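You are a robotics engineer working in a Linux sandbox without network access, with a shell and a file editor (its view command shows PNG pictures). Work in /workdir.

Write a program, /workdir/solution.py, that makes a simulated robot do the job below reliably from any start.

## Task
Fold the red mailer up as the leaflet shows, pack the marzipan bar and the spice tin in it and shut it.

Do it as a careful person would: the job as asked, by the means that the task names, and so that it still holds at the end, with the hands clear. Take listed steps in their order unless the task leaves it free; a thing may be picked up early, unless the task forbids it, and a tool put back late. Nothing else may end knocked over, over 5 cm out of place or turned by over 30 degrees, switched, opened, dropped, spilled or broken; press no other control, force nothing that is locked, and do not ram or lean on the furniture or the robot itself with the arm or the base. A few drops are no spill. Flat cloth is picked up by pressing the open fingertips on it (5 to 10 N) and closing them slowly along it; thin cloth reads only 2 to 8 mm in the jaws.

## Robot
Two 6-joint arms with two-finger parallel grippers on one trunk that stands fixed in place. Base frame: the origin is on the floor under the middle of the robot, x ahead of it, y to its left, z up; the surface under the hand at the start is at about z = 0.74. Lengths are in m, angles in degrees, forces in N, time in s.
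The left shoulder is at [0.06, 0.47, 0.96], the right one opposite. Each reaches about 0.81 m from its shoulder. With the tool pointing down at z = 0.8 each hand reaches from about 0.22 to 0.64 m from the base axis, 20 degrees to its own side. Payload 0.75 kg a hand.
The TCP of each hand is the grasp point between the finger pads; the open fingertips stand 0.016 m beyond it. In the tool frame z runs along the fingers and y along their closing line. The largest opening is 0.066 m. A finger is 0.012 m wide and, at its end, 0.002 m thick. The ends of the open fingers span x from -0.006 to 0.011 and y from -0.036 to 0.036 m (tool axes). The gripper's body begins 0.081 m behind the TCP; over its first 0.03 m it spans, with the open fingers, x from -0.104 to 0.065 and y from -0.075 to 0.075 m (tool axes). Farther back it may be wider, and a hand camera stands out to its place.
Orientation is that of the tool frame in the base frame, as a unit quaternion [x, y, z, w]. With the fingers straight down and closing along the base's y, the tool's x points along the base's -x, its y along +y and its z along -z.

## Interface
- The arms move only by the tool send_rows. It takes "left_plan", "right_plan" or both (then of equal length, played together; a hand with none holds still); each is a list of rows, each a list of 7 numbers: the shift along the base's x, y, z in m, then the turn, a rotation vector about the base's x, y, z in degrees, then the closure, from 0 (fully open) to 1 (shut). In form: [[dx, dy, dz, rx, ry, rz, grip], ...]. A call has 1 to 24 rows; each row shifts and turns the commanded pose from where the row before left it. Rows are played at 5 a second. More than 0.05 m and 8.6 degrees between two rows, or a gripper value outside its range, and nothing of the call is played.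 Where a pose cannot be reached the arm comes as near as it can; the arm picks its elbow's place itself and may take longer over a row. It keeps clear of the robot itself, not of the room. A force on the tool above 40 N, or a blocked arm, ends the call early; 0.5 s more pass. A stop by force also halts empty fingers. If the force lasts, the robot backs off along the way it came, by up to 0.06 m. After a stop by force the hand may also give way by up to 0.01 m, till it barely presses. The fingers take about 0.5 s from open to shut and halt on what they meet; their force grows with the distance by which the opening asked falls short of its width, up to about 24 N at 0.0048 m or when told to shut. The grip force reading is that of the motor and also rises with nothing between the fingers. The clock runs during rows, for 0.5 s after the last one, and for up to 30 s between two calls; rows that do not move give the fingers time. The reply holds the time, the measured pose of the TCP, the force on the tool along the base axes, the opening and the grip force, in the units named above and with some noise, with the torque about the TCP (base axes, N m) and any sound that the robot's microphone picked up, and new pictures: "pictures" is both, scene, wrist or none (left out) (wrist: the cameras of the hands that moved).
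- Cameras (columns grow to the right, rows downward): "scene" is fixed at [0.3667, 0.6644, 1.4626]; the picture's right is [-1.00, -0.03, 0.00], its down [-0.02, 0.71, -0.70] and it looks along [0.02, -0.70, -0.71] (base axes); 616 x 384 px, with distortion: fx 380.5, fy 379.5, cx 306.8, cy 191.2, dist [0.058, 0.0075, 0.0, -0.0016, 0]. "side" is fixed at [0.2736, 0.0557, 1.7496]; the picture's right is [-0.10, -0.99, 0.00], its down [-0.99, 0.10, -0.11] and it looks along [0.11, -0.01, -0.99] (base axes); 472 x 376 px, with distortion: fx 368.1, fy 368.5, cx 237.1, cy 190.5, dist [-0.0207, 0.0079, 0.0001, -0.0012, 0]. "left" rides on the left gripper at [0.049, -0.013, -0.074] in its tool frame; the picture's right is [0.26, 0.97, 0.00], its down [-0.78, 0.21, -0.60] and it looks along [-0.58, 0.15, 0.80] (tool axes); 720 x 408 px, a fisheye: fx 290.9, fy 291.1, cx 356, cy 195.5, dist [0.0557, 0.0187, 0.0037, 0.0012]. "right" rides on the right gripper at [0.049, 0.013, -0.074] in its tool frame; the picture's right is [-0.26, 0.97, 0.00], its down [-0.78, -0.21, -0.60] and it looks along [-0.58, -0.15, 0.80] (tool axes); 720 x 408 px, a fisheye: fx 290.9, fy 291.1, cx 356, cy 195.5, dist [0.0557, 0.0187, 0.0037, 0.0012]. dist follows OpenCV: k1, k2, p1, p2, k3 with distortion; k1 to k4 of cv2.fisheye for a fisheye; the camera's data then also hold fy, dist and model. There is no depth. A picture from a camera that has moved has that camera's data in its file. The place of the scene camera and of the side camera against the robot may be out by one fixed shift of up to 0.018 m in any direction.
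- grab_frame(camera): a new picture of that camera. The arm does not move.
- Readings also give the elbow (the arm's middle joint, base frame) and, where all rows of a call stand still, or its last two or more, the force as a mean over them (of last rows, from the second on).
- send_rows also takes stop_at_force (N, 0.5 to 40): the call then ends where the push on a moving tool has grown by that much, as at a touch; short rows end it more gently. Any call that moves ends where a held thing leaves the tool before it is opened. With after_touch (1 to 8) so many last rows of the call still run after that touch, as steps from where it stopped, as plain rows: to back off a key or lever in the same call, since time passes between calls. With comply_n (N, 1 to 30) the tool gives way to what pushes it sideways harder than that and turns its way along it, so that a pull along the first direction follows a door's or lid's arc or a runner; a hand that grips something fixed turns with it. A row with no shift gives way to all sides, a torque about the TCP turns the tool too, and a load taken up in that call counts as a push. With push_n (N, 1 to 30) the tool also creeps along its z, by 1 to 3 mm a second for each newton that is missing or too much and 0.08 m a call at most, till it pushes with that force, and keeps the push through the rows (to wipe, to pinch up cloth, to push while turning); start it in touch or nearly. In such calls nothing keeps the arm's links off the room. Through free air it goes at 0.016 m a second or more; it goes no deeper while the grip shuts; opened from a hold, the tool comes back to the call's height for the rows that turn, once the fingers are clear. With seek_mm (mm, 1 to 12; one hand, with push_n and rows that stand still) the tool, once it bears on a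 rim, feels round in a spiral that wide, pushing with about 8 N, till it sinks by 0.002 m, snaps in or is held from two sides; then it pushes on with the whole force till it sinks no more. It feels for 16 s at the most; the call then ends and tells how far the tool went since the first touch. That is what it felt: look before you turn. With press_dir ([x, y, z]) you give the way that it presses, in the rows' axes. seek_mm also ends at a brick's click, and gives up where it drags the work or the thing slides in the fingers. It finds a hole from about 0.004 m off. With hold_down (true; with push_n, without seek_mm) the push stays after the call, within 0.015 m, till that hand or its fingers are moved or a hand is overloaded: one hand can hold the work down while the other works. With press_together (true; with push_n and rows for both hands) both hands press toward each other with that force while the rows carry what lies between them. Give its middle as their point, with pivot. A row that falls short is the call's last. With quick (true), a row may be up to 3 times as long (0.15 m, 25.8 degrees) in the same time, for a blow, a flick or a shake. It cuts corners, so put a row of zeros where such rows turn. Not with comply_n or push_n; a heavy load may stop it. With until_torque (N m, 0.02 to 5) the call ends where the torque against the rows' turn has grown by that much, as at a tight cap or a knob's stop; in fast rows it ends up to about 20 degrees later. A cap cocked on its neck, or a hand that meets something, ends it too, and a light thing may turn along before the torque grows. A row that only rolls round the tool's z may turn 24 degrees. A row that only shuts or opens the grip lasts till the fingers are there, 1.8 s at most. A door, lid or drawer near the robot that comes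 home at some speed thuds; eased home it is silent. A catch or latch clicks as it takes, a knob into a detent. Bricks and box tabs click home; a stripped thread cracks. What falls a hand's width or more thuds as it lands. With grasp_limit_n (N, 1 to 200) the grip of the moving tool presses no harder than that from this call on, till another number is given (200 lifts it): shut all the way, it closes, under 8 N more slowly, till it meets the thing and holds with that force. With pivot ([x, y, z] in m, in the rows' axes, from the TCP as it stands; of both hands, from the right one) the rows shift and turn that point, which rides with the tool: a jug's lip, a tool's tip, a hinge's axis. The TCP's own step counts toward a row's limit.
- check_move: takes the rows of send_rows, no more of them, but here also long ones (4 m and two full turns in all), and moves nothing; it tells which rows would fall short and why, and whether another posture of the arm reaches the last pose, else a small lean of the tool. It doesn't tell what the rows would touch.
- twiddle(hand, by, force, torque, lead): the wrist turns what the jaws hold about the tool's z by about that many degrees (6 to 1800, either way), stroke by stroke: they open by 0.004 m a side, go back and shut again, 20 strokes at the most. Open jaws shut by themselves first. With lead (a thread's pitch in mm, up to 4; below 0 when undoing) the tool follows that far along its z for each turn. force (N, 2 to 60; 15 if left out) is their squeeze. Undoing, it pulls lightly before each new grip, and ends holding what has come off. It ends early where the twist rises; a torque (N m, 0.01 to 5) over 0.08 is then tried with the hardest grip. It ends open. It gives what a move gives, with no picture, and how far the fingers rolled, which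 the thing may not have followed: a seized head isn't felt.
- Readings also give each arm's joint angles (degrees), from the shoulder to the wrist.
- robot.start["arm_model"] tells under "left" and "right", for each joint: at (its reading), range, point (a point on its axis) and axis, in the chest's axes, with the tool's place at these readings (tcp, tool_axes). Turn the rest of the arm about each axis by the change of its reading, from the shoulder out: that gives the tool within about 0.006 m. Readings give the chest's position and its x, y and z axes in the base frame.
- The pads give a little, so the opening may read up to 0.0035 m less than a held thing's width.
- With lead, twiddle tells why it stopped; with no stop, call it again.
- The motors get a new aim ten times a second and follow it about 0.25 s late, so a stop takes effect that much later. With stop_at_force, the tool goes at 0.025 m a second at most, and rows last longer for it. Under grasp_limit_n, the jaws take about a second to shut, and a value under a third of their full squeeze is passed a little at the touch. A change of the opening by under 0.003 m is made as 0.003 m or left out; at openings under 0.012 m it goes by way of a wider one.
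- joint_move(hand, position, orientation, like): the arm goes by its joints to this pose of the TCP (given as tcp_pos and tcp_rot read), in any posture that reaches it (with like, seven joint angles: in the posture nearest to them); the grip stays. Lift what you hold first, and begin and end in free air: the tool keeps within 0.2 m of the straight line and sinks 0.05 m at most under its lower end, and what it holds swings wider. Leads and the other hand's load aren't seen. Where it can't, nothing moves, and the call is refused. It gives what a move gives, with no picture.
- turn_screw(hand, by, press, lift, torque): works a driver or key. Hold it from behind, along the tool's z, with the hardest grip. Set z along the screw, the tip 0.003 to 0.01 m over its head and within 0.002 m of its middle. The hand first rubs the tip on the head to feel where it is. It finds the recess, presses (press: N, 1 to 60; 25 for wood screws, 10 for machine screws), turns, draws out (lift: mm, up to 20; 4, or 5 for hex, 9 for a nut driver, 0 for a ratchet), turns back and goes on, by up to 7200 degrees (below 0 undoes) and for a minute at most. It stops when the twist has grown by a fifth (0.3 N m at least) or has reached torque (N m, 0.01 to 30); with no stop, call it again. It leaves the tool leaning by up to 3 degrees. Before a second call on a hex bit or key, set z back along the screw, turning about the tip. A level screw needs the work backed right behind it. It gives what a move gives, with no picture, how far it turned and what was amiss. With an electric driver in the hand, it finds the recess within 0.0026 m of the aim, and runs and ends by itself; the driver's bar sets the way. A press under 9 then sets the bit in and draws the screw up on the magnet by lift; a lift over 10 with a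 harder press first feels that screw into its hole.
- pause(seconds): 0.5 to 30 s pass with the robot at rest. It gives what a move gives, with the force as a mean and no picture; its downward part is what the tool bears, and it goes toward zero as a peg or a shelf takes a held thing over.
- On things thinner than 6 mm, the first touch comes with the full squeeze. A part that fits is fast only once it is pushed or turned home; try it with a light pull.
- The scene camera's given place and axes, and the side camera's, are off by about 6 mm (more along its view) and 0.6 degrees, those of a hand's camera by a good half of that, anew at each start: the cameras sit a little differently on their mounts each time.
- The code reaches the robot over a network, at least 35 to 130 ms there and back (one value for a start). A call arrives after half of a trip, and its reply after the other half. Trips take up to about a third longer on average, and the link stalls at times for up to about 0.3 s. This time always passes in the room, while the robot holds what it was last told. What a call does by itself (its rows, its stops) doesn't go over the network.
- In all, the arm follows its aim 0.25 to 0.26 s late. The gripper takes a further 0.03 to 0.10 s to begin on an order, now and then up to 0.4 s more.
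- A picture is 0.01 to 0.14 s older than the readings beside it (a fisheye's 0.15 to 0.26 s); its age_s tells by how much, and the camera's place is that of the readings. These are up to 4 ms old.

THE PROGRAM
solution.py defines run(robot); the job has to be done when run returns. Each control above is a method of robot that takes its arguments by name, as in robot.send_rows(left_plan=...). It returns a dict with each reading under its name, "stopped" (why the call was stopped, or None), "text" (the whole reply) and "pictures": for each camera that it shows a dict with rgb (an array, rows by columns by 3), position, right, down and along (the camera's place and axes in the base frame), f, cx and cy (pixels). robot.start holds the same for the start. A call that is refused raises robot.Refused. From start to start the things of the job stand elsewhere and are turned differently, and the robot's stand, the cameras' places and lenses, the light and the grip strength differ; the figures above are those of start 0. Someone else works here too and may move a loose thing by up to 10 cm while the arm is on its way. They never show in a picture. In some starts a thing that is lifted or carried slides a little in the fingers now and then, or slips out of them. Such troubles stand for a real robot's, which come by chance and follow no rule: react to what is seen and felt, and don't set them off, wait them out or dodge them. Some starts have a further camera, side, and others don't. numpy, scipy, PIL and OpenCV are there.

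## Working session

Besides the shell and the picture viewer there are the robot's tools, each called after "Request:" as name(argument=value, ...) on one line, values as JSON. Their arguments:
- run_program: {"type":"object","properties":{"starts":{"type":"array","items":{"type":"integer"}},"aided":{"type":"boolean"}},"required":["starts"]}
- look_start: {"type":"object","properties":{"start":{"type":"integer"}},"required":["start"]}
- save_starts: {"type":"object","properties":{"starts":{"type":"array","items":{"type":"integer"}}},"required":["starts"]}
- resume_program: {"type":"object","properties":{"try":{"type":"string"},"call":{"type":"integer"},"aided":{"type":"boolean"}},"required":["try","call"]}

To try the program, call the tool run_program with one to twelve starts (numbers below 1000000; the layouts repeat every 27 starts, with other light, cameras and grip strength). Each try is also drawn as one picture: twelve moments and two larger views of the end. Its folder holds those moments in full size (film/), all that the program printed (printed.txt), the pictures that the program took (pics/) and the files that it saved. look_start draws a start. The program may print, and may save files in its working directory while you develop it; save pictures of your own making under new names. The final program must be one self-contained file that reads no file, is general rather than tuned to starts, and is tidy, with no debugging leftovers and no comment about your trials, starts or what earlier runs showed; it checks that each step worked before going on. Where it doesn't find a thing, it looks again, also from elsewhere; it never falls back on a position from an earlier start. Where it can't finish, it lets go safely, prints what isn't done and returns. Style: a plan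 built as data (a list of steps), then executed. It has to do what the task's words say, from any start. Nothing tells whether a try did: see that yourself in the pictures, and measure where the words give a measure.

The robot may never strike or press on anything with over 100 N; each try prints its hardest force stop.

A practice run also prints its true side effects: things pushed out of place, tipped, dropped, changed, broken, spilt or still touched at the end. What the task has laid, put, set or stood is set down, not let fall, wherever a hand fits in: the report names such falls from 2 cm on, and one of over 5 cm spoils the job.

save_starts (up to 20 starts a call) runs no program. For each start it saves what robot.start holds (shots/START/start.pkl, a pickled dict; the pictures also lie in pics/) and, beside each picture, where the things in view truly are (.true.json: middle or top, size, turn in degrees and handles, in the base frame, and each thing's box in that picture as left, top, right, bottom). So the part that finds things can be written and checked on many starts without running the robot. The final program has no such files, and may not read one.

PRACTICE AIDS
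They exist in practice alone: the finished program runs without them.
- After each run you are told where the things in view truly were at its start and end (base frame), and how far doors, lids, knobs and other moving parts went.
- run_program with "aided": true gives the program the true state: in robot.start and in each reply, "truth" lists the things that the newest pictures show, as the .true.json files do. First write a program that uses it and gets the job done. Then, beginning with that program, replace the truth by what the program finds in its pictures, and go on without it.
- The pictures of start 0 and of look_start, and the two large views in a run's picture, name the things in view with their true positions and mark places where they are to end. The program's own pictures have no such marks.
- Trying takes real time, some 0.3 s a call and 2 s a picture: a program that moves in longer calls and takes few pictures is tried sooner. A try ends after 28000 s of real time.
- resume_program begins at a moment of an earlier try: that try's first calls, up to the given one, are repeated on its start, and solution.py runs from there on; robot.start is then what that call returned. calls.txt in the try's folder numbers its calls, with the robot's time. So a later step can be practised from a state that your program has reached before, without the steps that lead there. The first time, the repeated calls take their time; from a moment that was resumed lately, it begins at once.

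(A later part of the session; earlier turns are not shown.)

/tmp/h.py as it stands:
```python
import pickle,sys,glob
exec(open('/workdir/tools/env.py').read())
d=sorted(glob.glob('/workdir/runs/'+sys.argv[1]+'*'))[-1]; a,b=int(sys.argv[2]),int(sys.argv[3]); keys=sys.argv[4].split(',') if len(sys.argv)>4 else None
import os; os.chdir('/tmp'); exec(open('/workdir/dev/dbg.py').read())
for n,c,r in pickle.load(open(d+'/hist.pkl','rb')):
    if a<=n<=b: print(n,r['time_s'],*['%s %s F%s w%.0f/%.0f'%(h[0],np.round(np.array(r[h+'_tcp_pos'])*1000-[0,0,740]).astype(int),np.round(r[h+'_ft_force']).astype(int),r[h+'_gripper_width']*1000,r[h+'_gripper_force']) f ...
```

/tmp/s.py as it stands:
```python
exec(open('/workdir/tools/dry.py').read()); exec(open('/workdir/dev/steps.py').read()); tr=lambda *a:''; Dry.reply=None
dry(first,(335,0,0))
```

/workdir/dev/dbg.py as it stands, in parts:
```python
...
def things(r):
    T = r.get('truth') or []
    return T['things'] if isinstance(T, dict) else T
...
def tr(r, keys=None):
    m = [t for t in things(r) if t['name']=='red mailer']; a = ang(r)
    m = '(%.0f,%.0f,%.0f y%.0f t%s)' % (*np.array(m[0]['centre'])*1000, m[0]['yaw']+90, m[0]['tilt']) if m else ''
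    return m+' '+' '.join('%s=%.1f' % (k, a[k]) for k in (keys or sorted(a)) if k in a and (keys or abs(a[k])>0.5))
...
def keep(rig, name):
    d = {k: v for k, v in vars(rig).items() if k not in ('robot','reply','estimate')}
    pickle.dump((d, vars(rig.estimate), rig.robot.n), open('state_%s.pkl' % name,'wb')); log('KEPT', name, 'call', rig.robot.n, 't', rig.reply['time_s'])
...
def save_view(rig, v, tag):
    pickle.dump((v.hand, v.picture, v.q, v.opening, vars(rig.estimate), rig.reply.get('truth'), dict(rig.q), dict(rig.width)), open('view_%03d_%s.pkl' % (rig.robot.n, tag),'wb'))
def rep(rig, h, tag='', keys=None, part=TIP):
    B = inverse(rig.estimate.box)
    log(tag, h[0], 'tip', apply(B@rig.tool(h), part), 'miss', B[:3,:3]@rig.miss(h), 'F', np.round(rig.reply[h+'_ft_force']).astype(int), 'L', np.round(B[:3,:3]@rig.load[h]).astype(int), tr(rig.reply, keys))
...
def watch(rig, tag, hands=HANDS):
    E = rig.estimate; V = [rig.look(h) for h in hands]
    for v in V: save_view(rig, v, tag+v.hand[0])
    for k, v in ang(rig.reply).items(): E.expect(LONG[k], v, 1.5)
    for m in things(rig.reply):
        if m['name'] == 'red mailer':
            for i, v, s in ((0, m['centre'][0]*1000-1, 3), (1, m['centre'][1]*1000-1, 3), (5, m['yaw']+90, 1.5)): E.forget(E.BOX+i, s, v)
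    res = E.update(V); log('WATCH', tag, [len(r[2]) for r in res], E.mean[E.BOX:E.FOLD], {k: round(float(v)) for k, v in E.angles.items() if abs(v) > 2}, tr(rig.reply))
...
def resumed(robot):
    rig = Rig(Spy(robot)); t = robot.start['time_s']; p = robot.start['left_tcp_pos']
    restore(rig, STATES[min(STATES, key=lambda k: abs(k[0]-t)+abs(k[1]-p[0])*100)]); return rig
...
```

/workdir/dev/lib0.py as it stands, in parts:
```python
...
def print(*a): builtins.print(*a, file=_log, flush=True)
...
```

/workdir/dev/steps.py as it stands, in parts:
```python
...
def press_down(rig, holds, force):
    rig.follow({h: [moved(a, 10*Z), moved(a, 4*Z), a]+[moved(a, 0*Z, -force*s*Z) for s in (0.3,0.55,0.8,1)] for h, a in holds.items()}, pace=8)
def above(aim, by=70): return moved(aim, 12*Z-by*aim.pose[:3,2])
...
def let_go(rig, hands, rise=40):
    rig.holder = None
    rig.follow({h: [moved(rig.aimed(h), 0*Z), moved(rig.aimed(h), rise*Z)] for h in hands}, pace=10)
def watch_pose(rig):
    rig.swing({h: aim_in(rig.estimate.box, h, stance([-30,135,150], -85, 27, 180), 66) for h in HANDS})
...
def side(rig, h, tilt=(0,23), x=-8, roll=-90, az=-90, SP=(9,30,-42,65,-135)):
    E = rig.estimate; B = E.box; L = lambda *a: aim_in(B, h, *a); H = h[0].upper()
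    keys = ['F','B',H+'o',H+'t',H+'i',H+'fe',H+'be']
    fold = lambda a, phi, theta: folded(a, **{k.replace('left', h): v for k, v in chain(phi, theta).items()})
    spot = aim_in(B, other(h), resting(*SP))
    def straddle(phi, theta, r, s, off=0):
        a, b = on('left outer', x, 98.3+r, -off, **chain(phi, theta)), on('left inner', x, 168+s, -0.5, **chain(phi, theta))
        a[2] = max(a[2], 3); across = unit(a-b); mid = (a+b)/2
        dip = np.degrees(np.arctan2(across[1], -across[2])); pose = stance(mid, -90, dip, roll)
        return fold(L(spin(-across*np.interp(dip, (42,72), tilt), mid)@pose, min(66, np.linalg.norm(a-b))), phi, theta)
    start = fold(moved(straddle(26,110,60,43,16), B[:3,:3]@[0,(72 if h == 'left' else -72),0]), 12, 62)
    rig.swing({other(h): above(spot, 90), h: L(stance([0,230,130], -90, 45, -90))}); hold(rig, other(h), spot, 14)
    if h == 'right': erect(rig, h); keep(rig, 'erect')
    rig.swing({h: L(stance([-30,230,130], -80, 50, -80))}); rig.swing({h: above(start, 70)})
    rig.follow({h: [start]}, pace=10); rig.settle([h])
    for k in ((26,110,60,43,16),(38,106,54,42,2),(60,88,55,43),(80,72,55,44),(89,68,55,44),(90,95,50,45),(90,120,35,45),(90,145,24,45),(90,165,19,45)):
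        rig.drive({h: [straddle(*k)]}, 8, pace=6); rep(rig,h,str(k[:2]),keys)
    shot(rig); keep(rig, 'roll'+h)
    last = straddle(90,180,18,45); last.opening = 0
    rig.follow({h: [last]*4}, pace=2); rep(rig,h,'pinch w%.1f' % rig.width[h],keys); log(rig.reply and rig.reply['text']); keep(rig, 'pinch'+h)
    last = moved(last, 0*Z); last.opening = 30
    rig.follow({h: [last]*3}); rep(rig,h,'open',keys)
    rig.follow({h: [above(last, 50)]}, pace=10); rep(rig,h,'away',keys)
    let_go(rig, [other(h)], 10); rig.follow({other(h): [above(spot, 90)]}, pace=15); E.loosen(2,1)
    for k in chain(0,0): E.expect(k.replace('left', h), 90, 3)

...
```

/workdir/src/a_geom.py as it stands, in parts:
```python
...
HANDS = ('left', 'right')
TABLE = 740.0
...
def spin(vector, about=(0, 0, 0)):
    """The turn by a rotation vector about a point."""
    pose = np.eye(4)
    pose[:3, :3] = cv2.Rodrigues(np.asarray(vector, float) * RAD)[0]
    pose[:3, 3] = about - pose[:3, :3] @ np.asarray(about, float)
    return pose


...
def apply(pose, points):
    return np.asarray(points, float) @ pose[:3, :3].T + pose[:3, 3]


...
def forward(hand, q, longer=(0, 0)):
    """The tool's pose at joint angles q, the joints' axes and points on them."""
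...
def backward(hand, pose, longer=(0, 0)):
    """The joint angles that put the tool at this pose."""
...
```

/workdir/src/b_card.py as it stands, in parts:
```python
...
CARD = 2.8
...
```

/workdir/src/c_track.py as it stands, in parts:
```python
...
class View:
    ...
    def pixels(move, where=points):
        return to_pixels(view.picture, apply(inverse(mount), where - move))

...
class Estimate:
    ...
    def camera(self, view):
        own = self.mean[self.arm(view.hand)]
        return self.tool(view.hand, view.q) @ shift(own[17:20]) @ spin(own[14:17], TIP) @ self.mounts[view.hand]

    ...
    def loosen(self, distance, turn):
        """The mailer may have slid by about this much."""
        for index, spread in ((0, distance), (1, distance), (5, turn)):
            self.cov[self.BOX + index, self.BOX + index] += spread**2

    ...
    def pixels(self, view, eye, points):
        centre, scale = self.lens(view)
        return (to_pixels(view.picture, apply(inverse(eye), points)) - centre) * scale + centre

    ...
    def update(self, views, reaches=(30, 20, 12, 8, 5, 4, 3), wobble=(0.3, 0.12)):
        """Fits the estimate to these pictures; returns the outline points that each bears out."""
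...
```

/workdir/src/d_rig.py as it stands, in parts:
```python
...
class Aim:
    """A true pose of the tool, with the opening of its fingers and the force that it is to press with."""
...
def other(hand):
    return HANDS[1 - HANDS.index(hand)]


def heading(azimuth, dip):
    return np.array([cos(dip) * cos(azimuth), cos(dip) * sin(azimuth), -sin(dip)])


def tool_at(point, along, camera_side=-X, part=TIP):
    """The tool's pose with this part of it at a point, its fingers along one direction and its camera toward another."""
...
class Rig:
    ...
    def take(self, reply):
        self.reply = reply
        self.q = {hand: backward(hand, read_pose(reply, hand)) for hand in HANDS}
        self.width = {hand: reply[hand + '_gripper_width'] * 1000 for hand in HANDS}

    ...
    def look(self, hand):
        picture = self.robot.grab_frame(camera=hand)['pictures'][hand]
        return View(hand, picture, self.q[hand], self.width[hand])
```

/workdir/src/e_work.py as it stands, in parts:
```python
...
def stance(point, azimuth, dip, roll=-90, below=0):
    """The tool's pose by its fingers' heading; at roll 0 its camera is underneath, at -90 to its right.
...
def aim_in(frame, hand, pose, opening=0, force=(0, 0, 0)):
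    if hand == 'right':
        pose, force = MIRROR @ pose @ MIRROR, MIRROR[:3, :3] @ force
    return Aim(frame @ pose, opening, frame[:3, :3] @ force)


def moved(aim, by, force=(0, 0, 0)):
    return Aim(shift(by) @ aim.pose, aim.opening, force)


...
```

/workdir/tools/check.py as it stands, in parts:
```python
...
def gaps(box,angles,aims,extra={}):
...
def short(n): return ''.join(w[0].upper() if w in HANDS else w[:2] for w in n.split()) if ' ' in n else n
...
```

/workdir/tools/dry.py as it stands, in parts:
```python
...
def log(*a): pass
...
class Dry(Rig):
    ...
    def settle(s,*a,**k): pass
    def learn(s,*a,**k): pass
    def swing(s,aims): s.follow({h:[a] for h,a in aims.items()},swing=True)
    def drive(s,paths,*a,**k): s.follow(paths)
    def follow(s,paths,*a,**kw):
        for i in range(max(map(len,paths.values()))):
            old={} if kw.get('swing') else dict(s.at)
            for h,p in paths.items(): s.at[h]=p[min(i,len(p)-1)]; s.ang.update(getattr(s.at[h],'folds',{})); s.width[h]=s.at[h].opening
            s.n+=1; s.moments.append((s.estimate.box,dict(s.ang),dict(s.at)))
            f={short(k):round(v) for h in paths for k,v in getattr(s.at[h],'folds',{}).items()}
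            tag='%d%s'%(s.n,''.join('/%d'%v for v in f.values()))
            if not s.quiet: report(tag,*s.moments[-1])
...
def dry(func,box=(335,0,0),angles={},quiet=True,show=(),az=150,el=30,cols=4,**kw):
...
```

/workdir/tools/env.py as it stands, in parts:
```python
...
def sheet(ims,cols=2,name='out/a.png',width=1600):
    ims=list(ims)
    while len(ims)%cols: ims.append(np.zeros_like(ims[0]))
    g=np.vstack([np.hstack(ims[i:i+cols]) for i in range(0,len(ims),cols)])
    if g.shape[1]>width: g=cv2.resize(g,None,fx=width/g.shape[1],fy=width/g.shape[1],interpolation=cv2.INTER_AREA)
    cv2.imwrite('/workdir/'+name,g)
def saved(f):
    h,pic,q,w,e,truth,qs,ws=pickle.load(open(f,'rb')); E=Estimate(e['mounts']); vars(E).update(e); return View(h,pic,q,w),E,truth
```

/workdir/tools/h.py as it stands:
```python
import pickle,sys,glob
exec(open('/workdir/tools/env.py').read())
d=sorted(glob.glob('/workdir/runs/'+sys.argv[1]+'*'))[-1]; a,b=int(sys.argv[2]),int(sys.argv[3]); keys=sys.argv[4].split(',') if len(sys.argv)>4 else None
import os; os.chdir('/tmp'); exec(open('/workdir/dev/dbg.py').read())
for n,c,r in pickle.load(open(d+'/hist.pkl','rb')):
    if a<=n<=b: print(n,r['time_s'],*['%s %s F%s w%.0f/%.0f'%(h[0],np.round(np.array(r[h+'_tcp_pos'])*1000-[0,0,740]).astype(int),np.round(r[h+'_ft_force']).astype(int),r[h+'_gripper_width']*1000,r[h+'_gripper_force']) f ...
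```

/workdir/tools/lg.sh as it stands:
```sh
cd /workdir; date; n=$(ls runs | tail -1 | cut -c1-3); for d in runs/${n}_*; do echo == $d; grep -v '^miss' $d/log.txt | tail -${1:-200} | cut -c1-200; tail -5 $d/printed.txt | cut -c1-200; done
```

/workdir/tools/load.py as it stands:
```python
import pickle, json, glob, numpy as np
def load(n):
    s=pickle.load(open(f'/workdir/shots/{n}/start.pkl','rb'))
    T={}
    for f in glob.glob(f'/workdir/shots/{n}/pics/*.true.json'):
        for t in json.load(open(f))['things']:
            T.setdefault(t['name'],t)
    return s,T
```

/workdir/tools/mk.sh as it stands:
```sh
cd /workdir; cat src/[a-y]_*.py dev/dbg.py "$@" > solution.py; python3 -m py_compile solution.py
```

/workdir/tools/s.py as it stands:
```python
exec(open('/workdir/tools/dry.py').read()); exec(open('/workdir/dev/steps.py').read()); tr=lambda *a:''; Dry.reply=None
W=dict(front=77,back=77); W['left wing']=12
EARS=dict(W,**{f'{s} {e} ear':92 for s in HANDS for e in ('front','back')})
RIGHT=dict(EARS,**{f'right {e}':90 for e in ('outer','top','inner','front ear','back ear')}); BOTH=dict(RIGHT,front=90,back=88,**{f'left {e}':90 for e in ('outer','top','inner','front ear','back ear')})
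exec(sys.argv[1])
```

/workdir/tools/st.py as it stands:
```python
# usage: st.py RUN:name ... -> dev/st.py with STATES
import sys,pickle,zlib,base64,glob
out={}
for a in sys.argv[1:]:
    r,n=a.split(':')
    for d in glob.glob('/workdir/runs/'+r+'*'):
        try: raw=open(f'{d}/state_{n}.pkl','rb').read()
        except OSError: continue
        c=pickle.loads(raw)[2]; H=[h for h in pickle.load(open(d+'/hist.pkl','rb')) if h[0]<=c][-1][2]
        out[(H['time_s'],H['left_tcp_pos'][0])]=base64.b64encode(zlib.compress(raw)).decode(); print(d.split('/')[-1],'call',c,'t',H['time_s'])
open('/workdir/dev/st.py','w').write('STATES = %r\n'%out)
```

View /workdir/out/a.png

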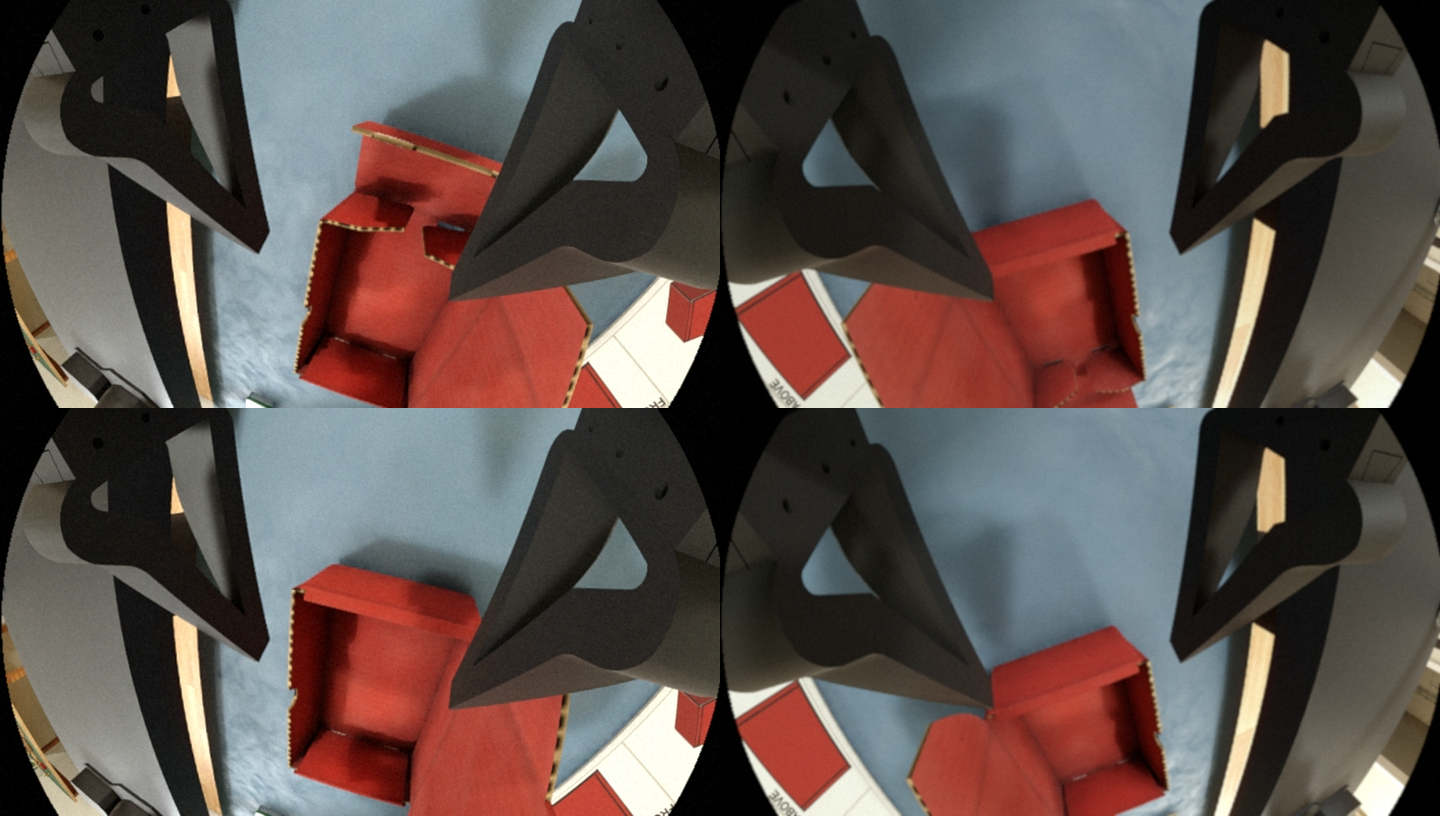

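```bash
cd /workdir
python3 - <<'E'
s=open('tools/dry.py').read()
s=s.replace("""    def swing(s,aims): s.follow({h:[a] for h,a in aims.items()},swing=True)
""","""    def swing(s,aims):
        qs={h:(backward(h,s.at[h].pose),backward(h,a.pose)) for h,a in aims.items() if h in s.at}
        for t in np.linspace(0,1,9)[1:-1] if qs else ():
            at=dict(s.at); at.update({h:Aim(forward(h,a+(b-a)*t)[0],aims[h].opening) for h,(a,b) in qs.items()})
            for k,v in gaps(s.estimate.box,s.ang,at).items():
                if v<(-5 if k[0]=='hands' else 8) and k[0] in ['hands']+[h[0] for h in qs]: s.bad.setdefault('SWING %s:%s/%s'%(k[0],k[1][:4],short(k[2])),[]).append((s.n+1,v))
        s.follow({h:[a] for h,a in aims.items()},swing=True)
    def grip(s,h,w,**k): a=s.at[h]; s.follow({h:[Aim(a.pose,w or getattr(s,'thick',0))]}); return s.width[h]
""")
open('tools/dry.py','w').write(s)
E
python3 tools/s.py "
A=dict(RIGHT,front=84,back=84); A.update({'left outer':20,'left top':56,'left inner':10})
def f(r): watch_pose(r); side(r,'left'); watch_pose(r)
dry(f,(422,4,3),A)" | grep SWING
```

```text
SWING l:tip-/front 3..6 33
SWING l:tip-/Lfrea 2..5 33
SWING l:tip-/Lto 4..4 33
SWING l:tip-/Lin 2..6 33
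SWING l:fing/front 3..6 33
SWING l:fing/Lto 3..5 33
SWING l:fing/Lin 6..6 33
SWING l:tip-/Lou 1..1 33
SWING l:fing/Lfrea 4..4 33
SWING l:fing/Lou 1..1 33
```

```bash
cd /workdir; cat >> dev/steps.py <<'E'

def seat(rig, hands):
    E = rig.estimate; B = E.box
    spots = {h: aim_in(B, h, stance([-5,83,69], -90, 24, -90)) for h in hands}
    rig.swing({h: moved(a, 45*Z) for h, a in spots.items()})
    keys = ['F','B','Lo','Lt','Li','Ro','Rt','Ri']
    press_down(rig, spots, 5); rep(rig, hands[0], 'seat 5', keys)
    for f in (10, 15):
        rig.follow({h: [moved(a, 0*Z, -f*Z)]*3 for h, a in spots.items()}); rep(rig, hands[0], 'seat %d' % f, keys)
    rig.take(rig.robot.pause(seconds=5)); rep(rig, hands[0], 'held', keys)
    let_go(rig, hands, 50); rep(rig, hands[0], 'rest', keys)
def truth_of(rig, name, cams=('scene','side')):
    for c in cams:
        for t in things(rig.robot.grab_frame(camera=c)):
            if t['name'] == name: return np.array(t['centre'])*1000, t['yaw']
def pack(rig, h, name):
    E = rig.estimate; tin = name == 'spice tin'; s = 1 if h == 'left' else -1
    p, yaw = truth_of(rig, name) if rig.reply else ([300,s*375], 90)
    side_ = heading(yaw, 0); side_ *= np.sign(side_[1])*(1 if tin else 1)
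    lean = 12 if tin else 0
    def at(z, w): return Aim(spin(np.cross(side_, Z)*-lean, [*p[:2], TABLE+z])@tool_at([*p[:2], TABLE+z], -Z, side_), w)
    rig.swing({h: at(90, 66), other(h): aim_in(E.box, other(h), stance([-60,260,150], -90, 60, -90), 66)}); rig.follow({h: [at(25, 66)]}, pace=12); rig.settle([h])
    if rig.reply: save_view(rig, rig.look(h), 'item')
    rig.follow({h: [at(5, 66)]}); w = rig.grip(h, 0, grasp_limit_n=12 if tin else 5); log('grasp', w)
    B = E.box; rig.thick = 53 if tin else 45
    def put(z, w=0):
        if tin: pose = spin(Y*-lean, [0,0,z])@tool_at([0,0,z], -Z, X)
        else: pose = spin(Y*-14, [8,0,z])@tool_at([8,0,z], -Z, Y)
        return Aim(B@pose, w)
    low = CARD+5 if tin else CARD+18+5+5.5
    rig.follow({h: [at(120, 0)]}, pace=15); rig.follow({h: [moved(put(120), B[:3,:3]@[-25,s*130,0]), moved(put(110), B[:3,:3]@[-8,0,0]), put(low+15)]}, pace=15); rig.settle([h])
    if rig.reply: save_view(rig, rig.look(h), 'held')
    rig.follow({h: [put(low), moved(put(low), 0*Z, -2*Z)]}, pace=4); rep(rig, h, 'down w%.1f' % rig.width[h])
    rig.grip(h, 66 if tin else 56, grasp_limit_n=200)
    rig.follow({h: [above(put(low, rig.opening[h] if rig.reply else 56), 100)]}, pace=12)
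    if rig.reply: log(truth_of(rig, name, (h,'side')), tr(rig.reply, ['F','B','lid']))
E
sed -i 's/rig.follow({h: \[above(last, 50)\]}, pace=10)/rig.follow({h: [above(last, 110)]}, pace=12)/' dev/steps.py
sed -i "s/if v<(-5 if k\[0\]=='hands' else 8)/if v<(-5 if k[0]=='hands' else 12)/" tools/dry.py
python3 tools/s.py "
A=dict(BOTH,front=84,back=84)
def f(r):
    watch_pose(r); seat(r,HANDS); watch_pose(r); print(r.n); r.thick=53; pack(r,'right','spice tin'); print(r.n); r.thick=45; pack(r,'left','marzipan bar'); watch_pose(r)
Dry.opening={'left':56,'right':66}
dry(f,(398,30,6),A,show=(26,28,38,40),az=100,el=15)"
```

```text
18
30
r:roll6 -172..167 24
```

View /workdir/out/a.png

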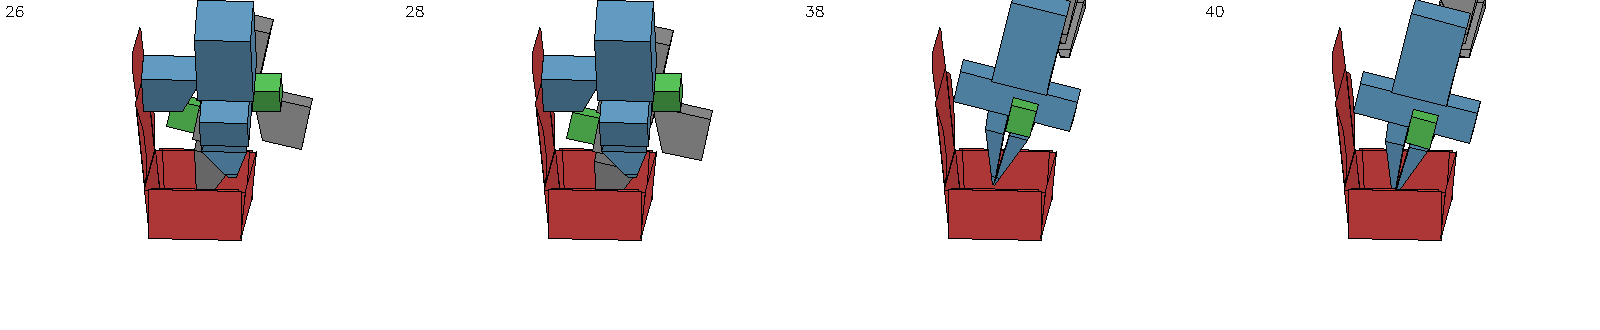

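```bash
cd /workdir; python3 tools/s.py "
A=dict(BOTH,front=84,back=84)
Dry.opening={'left':56,'right':66}
r=Dry((398,30,6),A,True); watch_pose(r); r.thick=53; pack(r,'right','spice tin'); n=r.n;  r.thick=45; pack(r,'left','marzipan bar')
for i,m in enumerate(r.moments[1:]):
    h='right' if i+1<n else 'left'; print(i+2,h,np.round(backward(h,m[2][h].pose)),end=' '); worst([(*m,h)],n=3)
"
```

```text
2 right [ 30.  13. 123. -14.  51. 129.] fing-/platform 39@0; joints/ 43@0; tip-/platform 53@0
3 right [ 30.  25. 126. -18.  37. 134.] rail/platform 16@0; base-/platform 28@0; joints/ 29@0
4 right [ 30.  29. 126. -19.  33. 137.] rail/platform 16@0; joints/ 25@0; base-/platform 28@0
5 right [ 30.  29. 126. -19.  33. 137.] rail/platform 16@0; joints/ 25@0; base-/platform 35@0
6 right [ 30.   8. 121. -12.  57. 127.] joints/ 45@0; fing-/platform 70@0; tip-/platform 86@0
7 right [  53.   38.   78.  -10.   56. -128.] joints/ 44@0; tip+/front 52@0; tip-/front 52@0
8 right [  60.   63.   35.  -10.   75. -124.] joints/ 7@0; eye/lid 43@0; eye/tuck 43@0
9 right [  60.   70.   38.  -11.   65. -122.] joints/ 9@0; fing-/front 17@0; fing+/front 17@0
10 right [  60.   72.   38.  -11.   64. -122.] joints/ 9@0; fing+/front 14@0; base+/front 14@0
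11 right [  60.   72.   38.  -11.   64. -122.] joints/ 9@0; fing+/front 14@0; base+/front 14@0
12 right [  60.   72.   38.  -11.   64. -122.] joints/ 9@0; fing+/front 14@0; base+/front 14@0
13 right [  61.   60.   39.  -10.   75. -122.] joints/ 10@0; tip+/front 49@0; tip-/front 49@0
14 left [-22.  10. 126.   0.  44.  68.] joints/ 36@0; fing-/platform 40@0; tip-/platform 53@0
15 left [-22.  22. 129.   0.  29.  68.] joints/ 21@0; rail/platform 24@0; base-/platform 28@0
16 left [-22.  26. 129.   0.  24.  68.] rail/platform 16@0; joints/ 16@0; base-/platform 28@0
17 left [-22.  26. 129.   0.  24.  68.] rail/platform 16@0; joints/ 16@0; base-/platform 39@0
18 left [-22.   5. 124.   0.  51.  68.] joints/ 43@0; fing-/platform 72@0; tip-/platform 86@0
19 left [-52.  30.  91.  15.  52.  24.] joints/ 44@0; rail/tuck 47@0; tip-/front 51@0
20 left [-57.  53.  53.  14.  68.  22.] joints/ 25@0; rail/tuck 29@0; rail/lid 42@0
21 left [-57.  59.  55.  14.  60.  21.] rail/lid 14@0; rail/tuck 16@0; joints/ 27@0
22 left [-57.  61.  55.  15.  59.  20.] rail/lid 13@0; rail/tuck 19@0; joints/ 27@0
23 left [-57.  61.  55.  15.  59.  20.] rail/lid 13@0; rail/tuck 19@0; joints/ 27@0
24 left [-57.  61.  55.  15.  59.  20.] fing-/front 9@0; rail/lid 13@0; rail/tuck 19@0
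25 left [-59.  50.  53.  13.  71.  21.] joints/ 25@0; rail/tuck 48@0; rail/Rwi 57@0
```

```bash
cd /workdir; sed -i 's/side_ \*= np.sign(side_\[1\])\*(1 if tin else 1)/side_ *= np.sign(side_[1])*s/' dev/steps.py
python3 tools/s.py "
A=dict(BOTH,front=84,back=84)
def f(r):
    watch_pose(r); seat(r,HANDS); watch_pose(r); print(r.n); r.thick=53; pack(r,'right','spice tin'); print(r.n); r.thick=45; pack(r,'left','marzipan bar'); watch_pose(r)
Dry.opening={'left':56,'right':66}
dry(f,(398,30,6),A)"
cat > dev/x4.py <<'E'
def run(robot):
    rig = resumed(robot)
    seat(rig, HANDS); watch_pose(rig); watch(rig, 'seated'); keep(rig, 'seated')
    pack(rig,'right','spice tin'); keep(rig, 'tin'); pack(rig,'left','marzipan bar'); watch_pose(rig); watch(rig, 'packed'); keep(rig, 'packed')
E
python3 tools/st.py 041:left; bash tools/mk.sh dev/st.py dev/steps.py dev/x4.py
```

```text
18
30
041_start5 call 419 t 738.0
```

Request:
resume_program(try="041_start5", call=419, aided=true)

```text
start 5: the program ran to its end; ended at 837 s after 54 calls; force stops 0; side effects: none; picture: runs/042_start5/film.png
truly, at the start (base frame, m): red mailer middle [0.318, -0.026, 0.741], turned -97.0 degrees; marzipan bar middle [0.429, 0.366, 0.749], turned -18.0 degrees; red mailer inside top [0.322, -0.026, 0.743], turned -97.0 degrees; spice tin middle [0.493, -0.297, 0.749], turned 163.0 degrees; red mailer left wall top middle [0.337, 0.138, 0.741], turned to 0.0 degrees (shut 90.0, open 0.0); red mailer left outer wall middle [0.333, 0.103, 0.741], turned to -0.0 degrees (shut 90.0, open 0.0); red mailer left inner wall middle [0.341, 0.172, 0.741], turned to 0.0 degrees (shut 90.0, open 0.0); red mailer left front ear middle [0.246, 0.104, 0.741], turned to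 -0.0 degrees (shut 90.0, open 0.0); red mailer left back ear middle [0.418, 0.083, 0.741], turned to 0.0 degrees (shut 90.0, open 0.0); red mailer front wall middle [0.231, -0.015, 0.741], turned to 0.0 degrees (shut 90.0, open 0.0); red mailer back wall middle [0.405, -0.036, 0.741], turned to -0.0 degrees (shut 90.0, open 0.0); red mailer left lid wing middle [0.504, 0.063, 0.741], turned to 0.0 degrees (shut 90.0, open 0.0); red mailer right outer wall middle [0.302, -0.155, 0.741], turned to -0.0 degrees (shut 90.0, open 0.0); red mailer right wall top middle [0.298, -0.189, 0.741], turned to 0.0 degrees (shut 90.0, open 0.0); red mailer right inner wall middle [0.294, -0.223, 0.741], turned to 0.0 degrees (shut 90.0, open 0.0); red mailer right back ear middle [0.389, -0.155, 0.741], turned to 0.0 degrees (shut 90.0, open 0.0)
truly, at the end (base frame, m): red mailer middle [0.398, 0.031, 0.741], turned -84.0 degrees; marzipan bar middle [0.407, 0.034, 0.77], turned -83.0 degrees; red mailer inside top [0.402, 0.031, 0.743], turned -84.0 degrees; spice tin middle [0.396, 0.03, 0.752], turned 5.0 degrees; red mailer left lid wing middle [0.45, 0.146, 0.86], turned to 13.9 degrees (shut 90.0, open 0.0); red mailer right wall top middle [0.407, -0.064, 0.806], turned to 69.8 degrees (shut 90.0, open 0.0); red mailer left inner wall middle [0.387, 0.136, 0.805], turned to 59.7 degrees (shut 90.0, open 0.0); red mailer right lid wing middle [0.478, -0.072, 0.859], turned to -1.1 degrees (shut 90.0, open 0.0); red mailer left wall top middle [0.384, 0.167, 0.794], turned to 54.8 degrees (shut 90.0, open 0.0); red mailer right front ear middle [0.373, -0.067, 0.774], turned to 89.5 degrees (shut 90.0, open 0.0); red mailer right outer wall middle [0.408, -0.067, 0.773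], turned to 89.7 degrees (shut 90.0, open 0.0); red mailer right inner wall middle [0.407, -0.059, 0.776], turned to 107.0 degrees (shut 90.0, open 0.0); red mailer left front ear middle [0.354, 0.123, 0.774], turned to 87.7 degrees (shut 90.0, open 0.0); red mailer left outer wall middle [0.386, 0.149, 0.766], turned to 51.4 degrees (shut 90.0, open 0.0); red mailer right back ear middle [0.442, -0.06, 0.774], turned to 89.5 degrees (shut 90.0, open 0.0); red mailer left back ear middle [0.423, 0.13, 0.774], turned to 87.8 degrees (shut 90.0, open 0.0)
truly, parts that move: red mailer left wall top turns from 90 (shut) to 0 (open) degrees: 0 at the start, 0 to 98.6 on the way, 54.8 at the end; red mailer left outer wall turns from 90 (shut) to 0 (open) degrees: -0 at the start, -0 to 90.8 on the way, 51.4 at the end; red mailer left inner wall turns from 90 (shut) to 0 (open) degrees: 0 at the start, -0.1 to 109.9 on the way, 59.7 at the end; red mailer left front ear turns from 90 (shut) to 0 (open) degrees: -0 at the start, -0 to 100.1 on the way, 87.7 at the end; red mailer left back ear turns from 90 (shut) to 0 (open) degrees: 0 at the start, 0 to 97.8 on the way, 87.8 at the end; red mailer front wall turns from 90 (shut) to 0 (open) degrees: 0 at the start, 0 to 84.3 on the way, 84.3 at the end; red mailer back wall turns from 90 (shut) to 0 (open) degrees: -0 at the start, -0 to 87.6 on the way, 84.3 at the end; red mailer left lid wing turns from 90 (shut) to 0 (open) degrees: 0 at the start, 0 to 20.7 on the way, 13.9 at the end
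```

```bash
cd /workdir; bash tools/lg.sh | cut -c1-195
```

```text
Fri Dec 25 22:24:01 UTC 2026
== runs/042_start5
seat 5 l tip [-5.3 82.4 66.1] miss [-0.3 -0.6 -2.9] F [-3 2 7] L [0 0 0] (398,32,741 y6 t0) Lo=89.7 Lt=87.8 Li=63.1 Ro=90.0 Rt=69.9 Ri=107.3
seat 10 l tip [-5.1 82.6 65.6] miss [-0.1 -0.4 -3.4] F [-1 1 14] L [0 0 0] (398,32,741 y6 t0) Lo=89.7 Lt=89.4 Li=63.1 Ro=90.4 Rt=69.6 Ri=107.5
seat 15 l tip [-5.1 82.1 65.4] miss [-0.1 -0.9 -3.6] F [-1 1 20] L [0 0 0] (398,32,741 y6 t0) Lo=90.1 Lt=89.7 Li=63.1 Ro=90.4 Rt=69.6 Ri=107.5
held l tip [-4.9 81.8 65.5] miss [0.1 -1.2 -3.5] F [-1 0 20] L [0 0 0] (398,32,741 y6 t0) Lo=90.2 Lt=90.3 Li=63.1 Ro=90.4 Rt=69.6 Ri=107.4
rest l tip [-4.5 81.9 118.3] miss [0.5 -1.2 -0.7] F [8 -4 -9] L [0 0 0] (398,32,741 y6 t0) Lo=51.6 Lt=54.8 Li=59.7 Ro=89.7 Rt=69.9 Ri=107.1
WATCH seated [59, 46] [397.1 32.3 740.0 0.0 -0.0 6.0] {'front': 84, 'back': 87, 'left front ear': 88, 'left back ear': 88, 'left outer': 53, 'left top': 55, 'left inner': 60, 'left wing': 14, 'ri
KEPT seated call 428 t 759.7
grasp 52.5
down w52.5 r tip [0.4 -0.9 7.3] miss [0.4 -0.9 -0.5] F [1 1 6] L [0 0 0] (398,32,741 y6 t0) B=84.3 F=84.3 Lbe=87.8 Lfe=87.7 Li=59.7 Lo=51.6 Rbe=89.5 Rfe=89.5 Ri=107.1 Ro=89.7 Rt=69.9 lid=-0.7
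(array([396.0, 30.0, 752.0]), 5.0) (398,31,741 y6 t0) F=84.3 B=84.3 lid=-0.7
KEPT tin call 449 t 794.5
grasp 45.199999999999996
down w44.9 l tip [7.8 1.4 29.8] miss [-0.2 1.4 -1.5] F [0 0 5] L [0 0 0] (398,31,741 y6 t0) B=84.3 F=84.3 Lbe=87.8 Lfe=87.7 Li=59.7 Lo=51.4 Lt=54.8 Rbe=89.5 Ri=107.1 Ro=89.7 Rt=69.8 lid=-0.6
(array([407.0, 34.0, 770.0]), -83.0) (398,31,741 y6 t0) F=84.3 B=84.3 lid=-0.6
WATCH packed [67, 54] [397.4 31.6 740.0 0.0 -0.0 5.8] {'front': 84, 'back': 87, 'left front ear': 88, 'left back ear': 88, 'left outer': 52, 'left top': 55, 'left inner': 60, 'left wing': 14, 'ri
KEPT packed call 473 t 836.4
```

View /workdir/runs/042_start5/film.png

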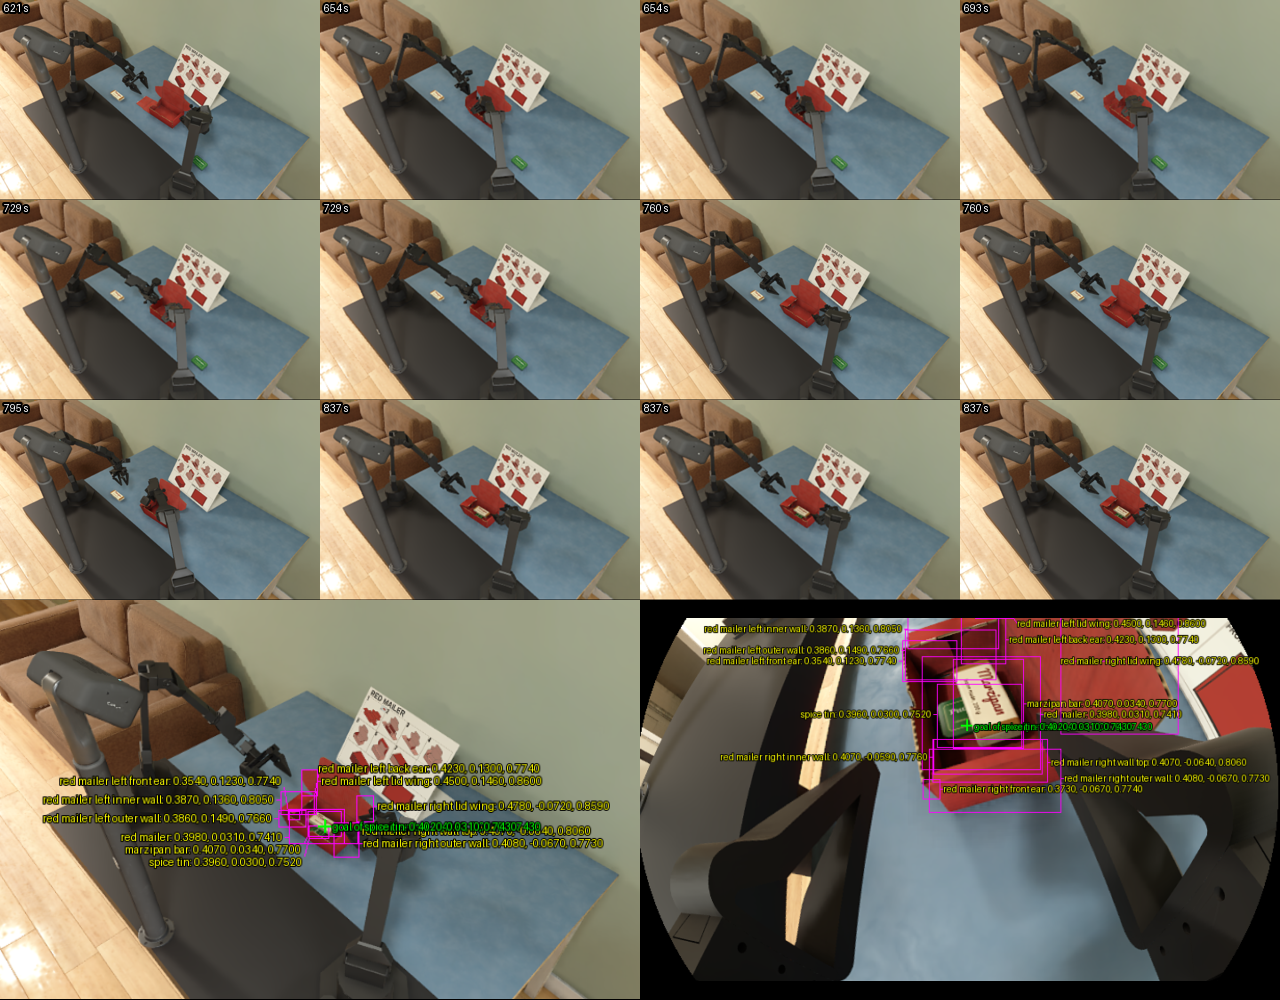

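```bash
cd /workdir; python3 tools/h.py 042 420 426 Lo,Lt,Li,Ro,Rt,Ri | cut -c1-220; python3 - <<'E'
exec(open('/workdir/tools/env.py').read())
import os
# rectified top views of slots and tabs, from calibrated views of the flat strip
def ortho(v,E,x0,x1,y0,y1,z,s=8):
    xs,ys=np.meshgrid(np.arange(x0,x1,1/s),np.arange(y0,y1,1/s)); P=apply(E.box,np.stack([xs,ys,xs*0+z],-1))
    px=E.pixels(v,E.camera(v),P).astype(np.float32); im=cv2.remap(v.picture['rgb'][...,::-1],px[...,0],px[...,1],cv2.INTER_CUBIC)
    for y in range(int(y0),int(y1)):
        if y%5==0: cv2.line(im,(0,int((y-y0)*s)),(12,int((y-y0)*s)),(0,255,255),1); cv2.putText(im,str(y),(14,int((y-y0)*s)+4),0,0.35,(0,255,255),1)
    for x in range(int(x0),int(x1)):
        if x%10==0: cv2.line(im,(int((x-x0)*s),0),(int((x-x0)*s),8),(0,255,255),1); cv2.putText(im,str(x),(int((x-x0)*s)-6,20),0,0.35,(0,255,255),1)
    return im
ims=[]
for f,sg in (('runs/039_start5/view_199_Cl.pkl',1),('runs/039_start5/view_199_Cr.pkl',-1),('runs/039_start5/view_267_earsleftl.pkl',1)):
    v,E,t=saved(f); E.loosen(2,1); E.update([v])
    for a,b in ((78,103),(215,240)): ims.append(ortho(v,E,-50,50,*sorted((sg*a,sg*b)),2.8))
sheet(ims)
E
```

```text
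420 742.6 l [396 132 124] F[-7 3 4] w0/24 r [420 -74 122] F[-7 -4 4] w0/21 (398,32,741 y6 t0) Lo=89.8 Lt=69.4 Li=109.2 Ro=89.7 Rt=69.8 Ri=107.4
421 745.5 l [396 132 78] F[-3 2 7] w0/23 r [418 -75 75] F[-7 -5 12] w0/21 (398,32,741 y6 t0) Lo=89.7 Lt=87.8 Li=63.1 Ro=90.0 Rt=69.9 Ri=107.3
422 746.7 l [396 132 77] F[-1 1 14] w0/23 r [418 -75 75] F[-7 -6 18] w0/21 (398,32,741 y6 t0) Lo=89.7 Lt=89.4 Li=63.1 Ro=90.4 Rt=69.6 Ri=107.5
423 747.9 l [396 132 77] F[-1 1 20] w0/23 r [418 -74 75] F[-4 -5 24] w0/21 (398,32,741 y6 t0) Lo=90.1 Lt=89.7 Li=63.1 Ro=90.4 Rt=69.6 Ri=107.5
424 753.5 l [396 131 77] F[-1 0 20] w0/23 r [419 -74 75] F[-4 -6 24] w0/22 (398,32,741 y6 t0) Lo=90.2 Lt=90.3 Li=63.1 Ro=90.4 Rt=69.6 Ri=107.4
425 755.5 l [396 132 130] F[8 -4 -9] w0/24 r [418 -73 127] F[10 6 -8] w0/22 (398,32,741 y6 t0) Lo=51.6 Lt=54.8 Li=59.7 Ro=89.7 Rt=69.9 Ri=107.1
426 759.7 l [360 181 160] F[7 -2 -8] w66/0 r [394 -130 158] F[10 5 -8] w66/0 (398,32,741 y6 t0) Lo=51.6 Lt=54.8 Li=59.7 Ro=89.7 Rt=69.9 Ri=107.1
```

View /workdir/out/a.png

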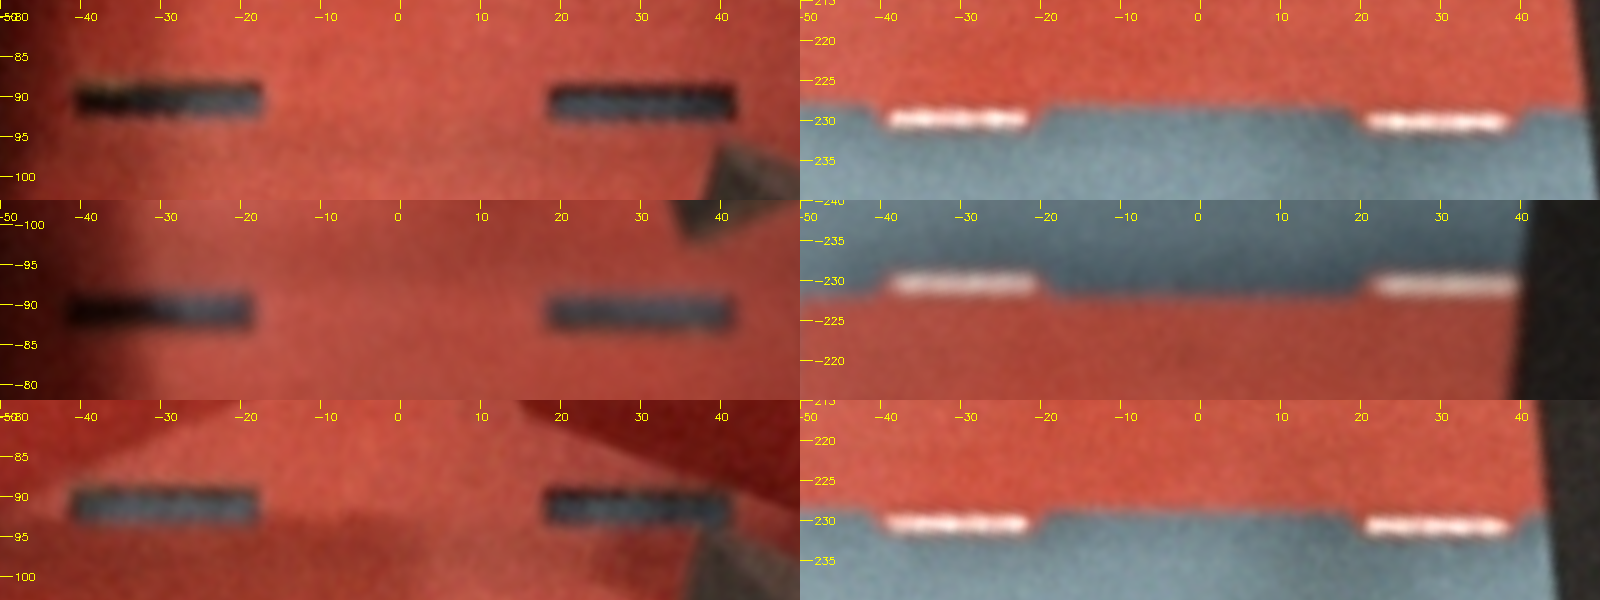

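```bash
cd /workdir; python3 - <<'E'
exec(open('/workdir/tools/env.py').read())
S={}
for n in range(27):
    d=json.load(open(glob.glob(f'shots/{n}/**/*side.true.json',recursive=True)[0])); T=d['things'] if isinstance(d,dict) else d
    for f in glob.glob(f'shots/{n}/**/*.true.json',recursive=True):
        d=json.load(open(f)); T=T+(d['things'] if isinstance(d,dict) else d)
    T={t['name']:t for t in T}; m=T['red mailer']; c=np.array(m['centre'])*1000; ax=heading(m['yaw']+180,0)
    for k,t in T.items():
        if 'pivot' in t and ('wall' in k and ('left' in k or 'right' in k)):
            S.setdefault(k.split(' ',3)[3],[]).append((abs((np.array(t['centre'])*1000-c)@ax),abs((np.array(t['pivot'])*1000-c)@ax)))
for k,v in S.items(): print(k,len(v),np.mean(v,0),np.std(v,0)/np.sqrt(len(v)))
ims=[]
for f,sg in (('runs/041_start5/view_386_kneeleftl.pkl',-1),('runs/041_start5/view_419_leftl.pkl',-1),('runs/041_start5/view_419_leftr.pkl',1),('runs/042_start5/view_428_seatedl.pkl',-1)):
    v,E,t=saved(f); m=[x for x in (t['things'] if isinstance(t,dict) else t) if x['name']=='red mailer'][0]
    E.mean[E.BOX:E.BOX+2]=np.array(m['centre'][:2])*1000-1; E.mean[E.BOX+5]=m['yaw']+90
    s=8; xs,zs=np.meshgrid(np.arange(-50,50,1/s),np.arange(22,-16,-1/s)); P=apply(E.box,np.stack([xs,xs*0+sg*89.3,zs],-1))
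    px=E.pixels(v,E.camera(v),P).astype(np.float32); im=cv2.remap(v.picture['rgb'][...,::-1],px[...,0],px[...,1],cv2.INTER_CUBIC)
    ims.append(np.clip(im*1.8,0,255).astype(np.uint8))
sheet(ims)
E
```

```text
wall top 53 [164.79 161.34] [0.06 0.05]
outer wall 53 [130.03  98.35] [0.06 0.06]
inner wall 50 [199.02 168.03] [0.05 0.06]
```

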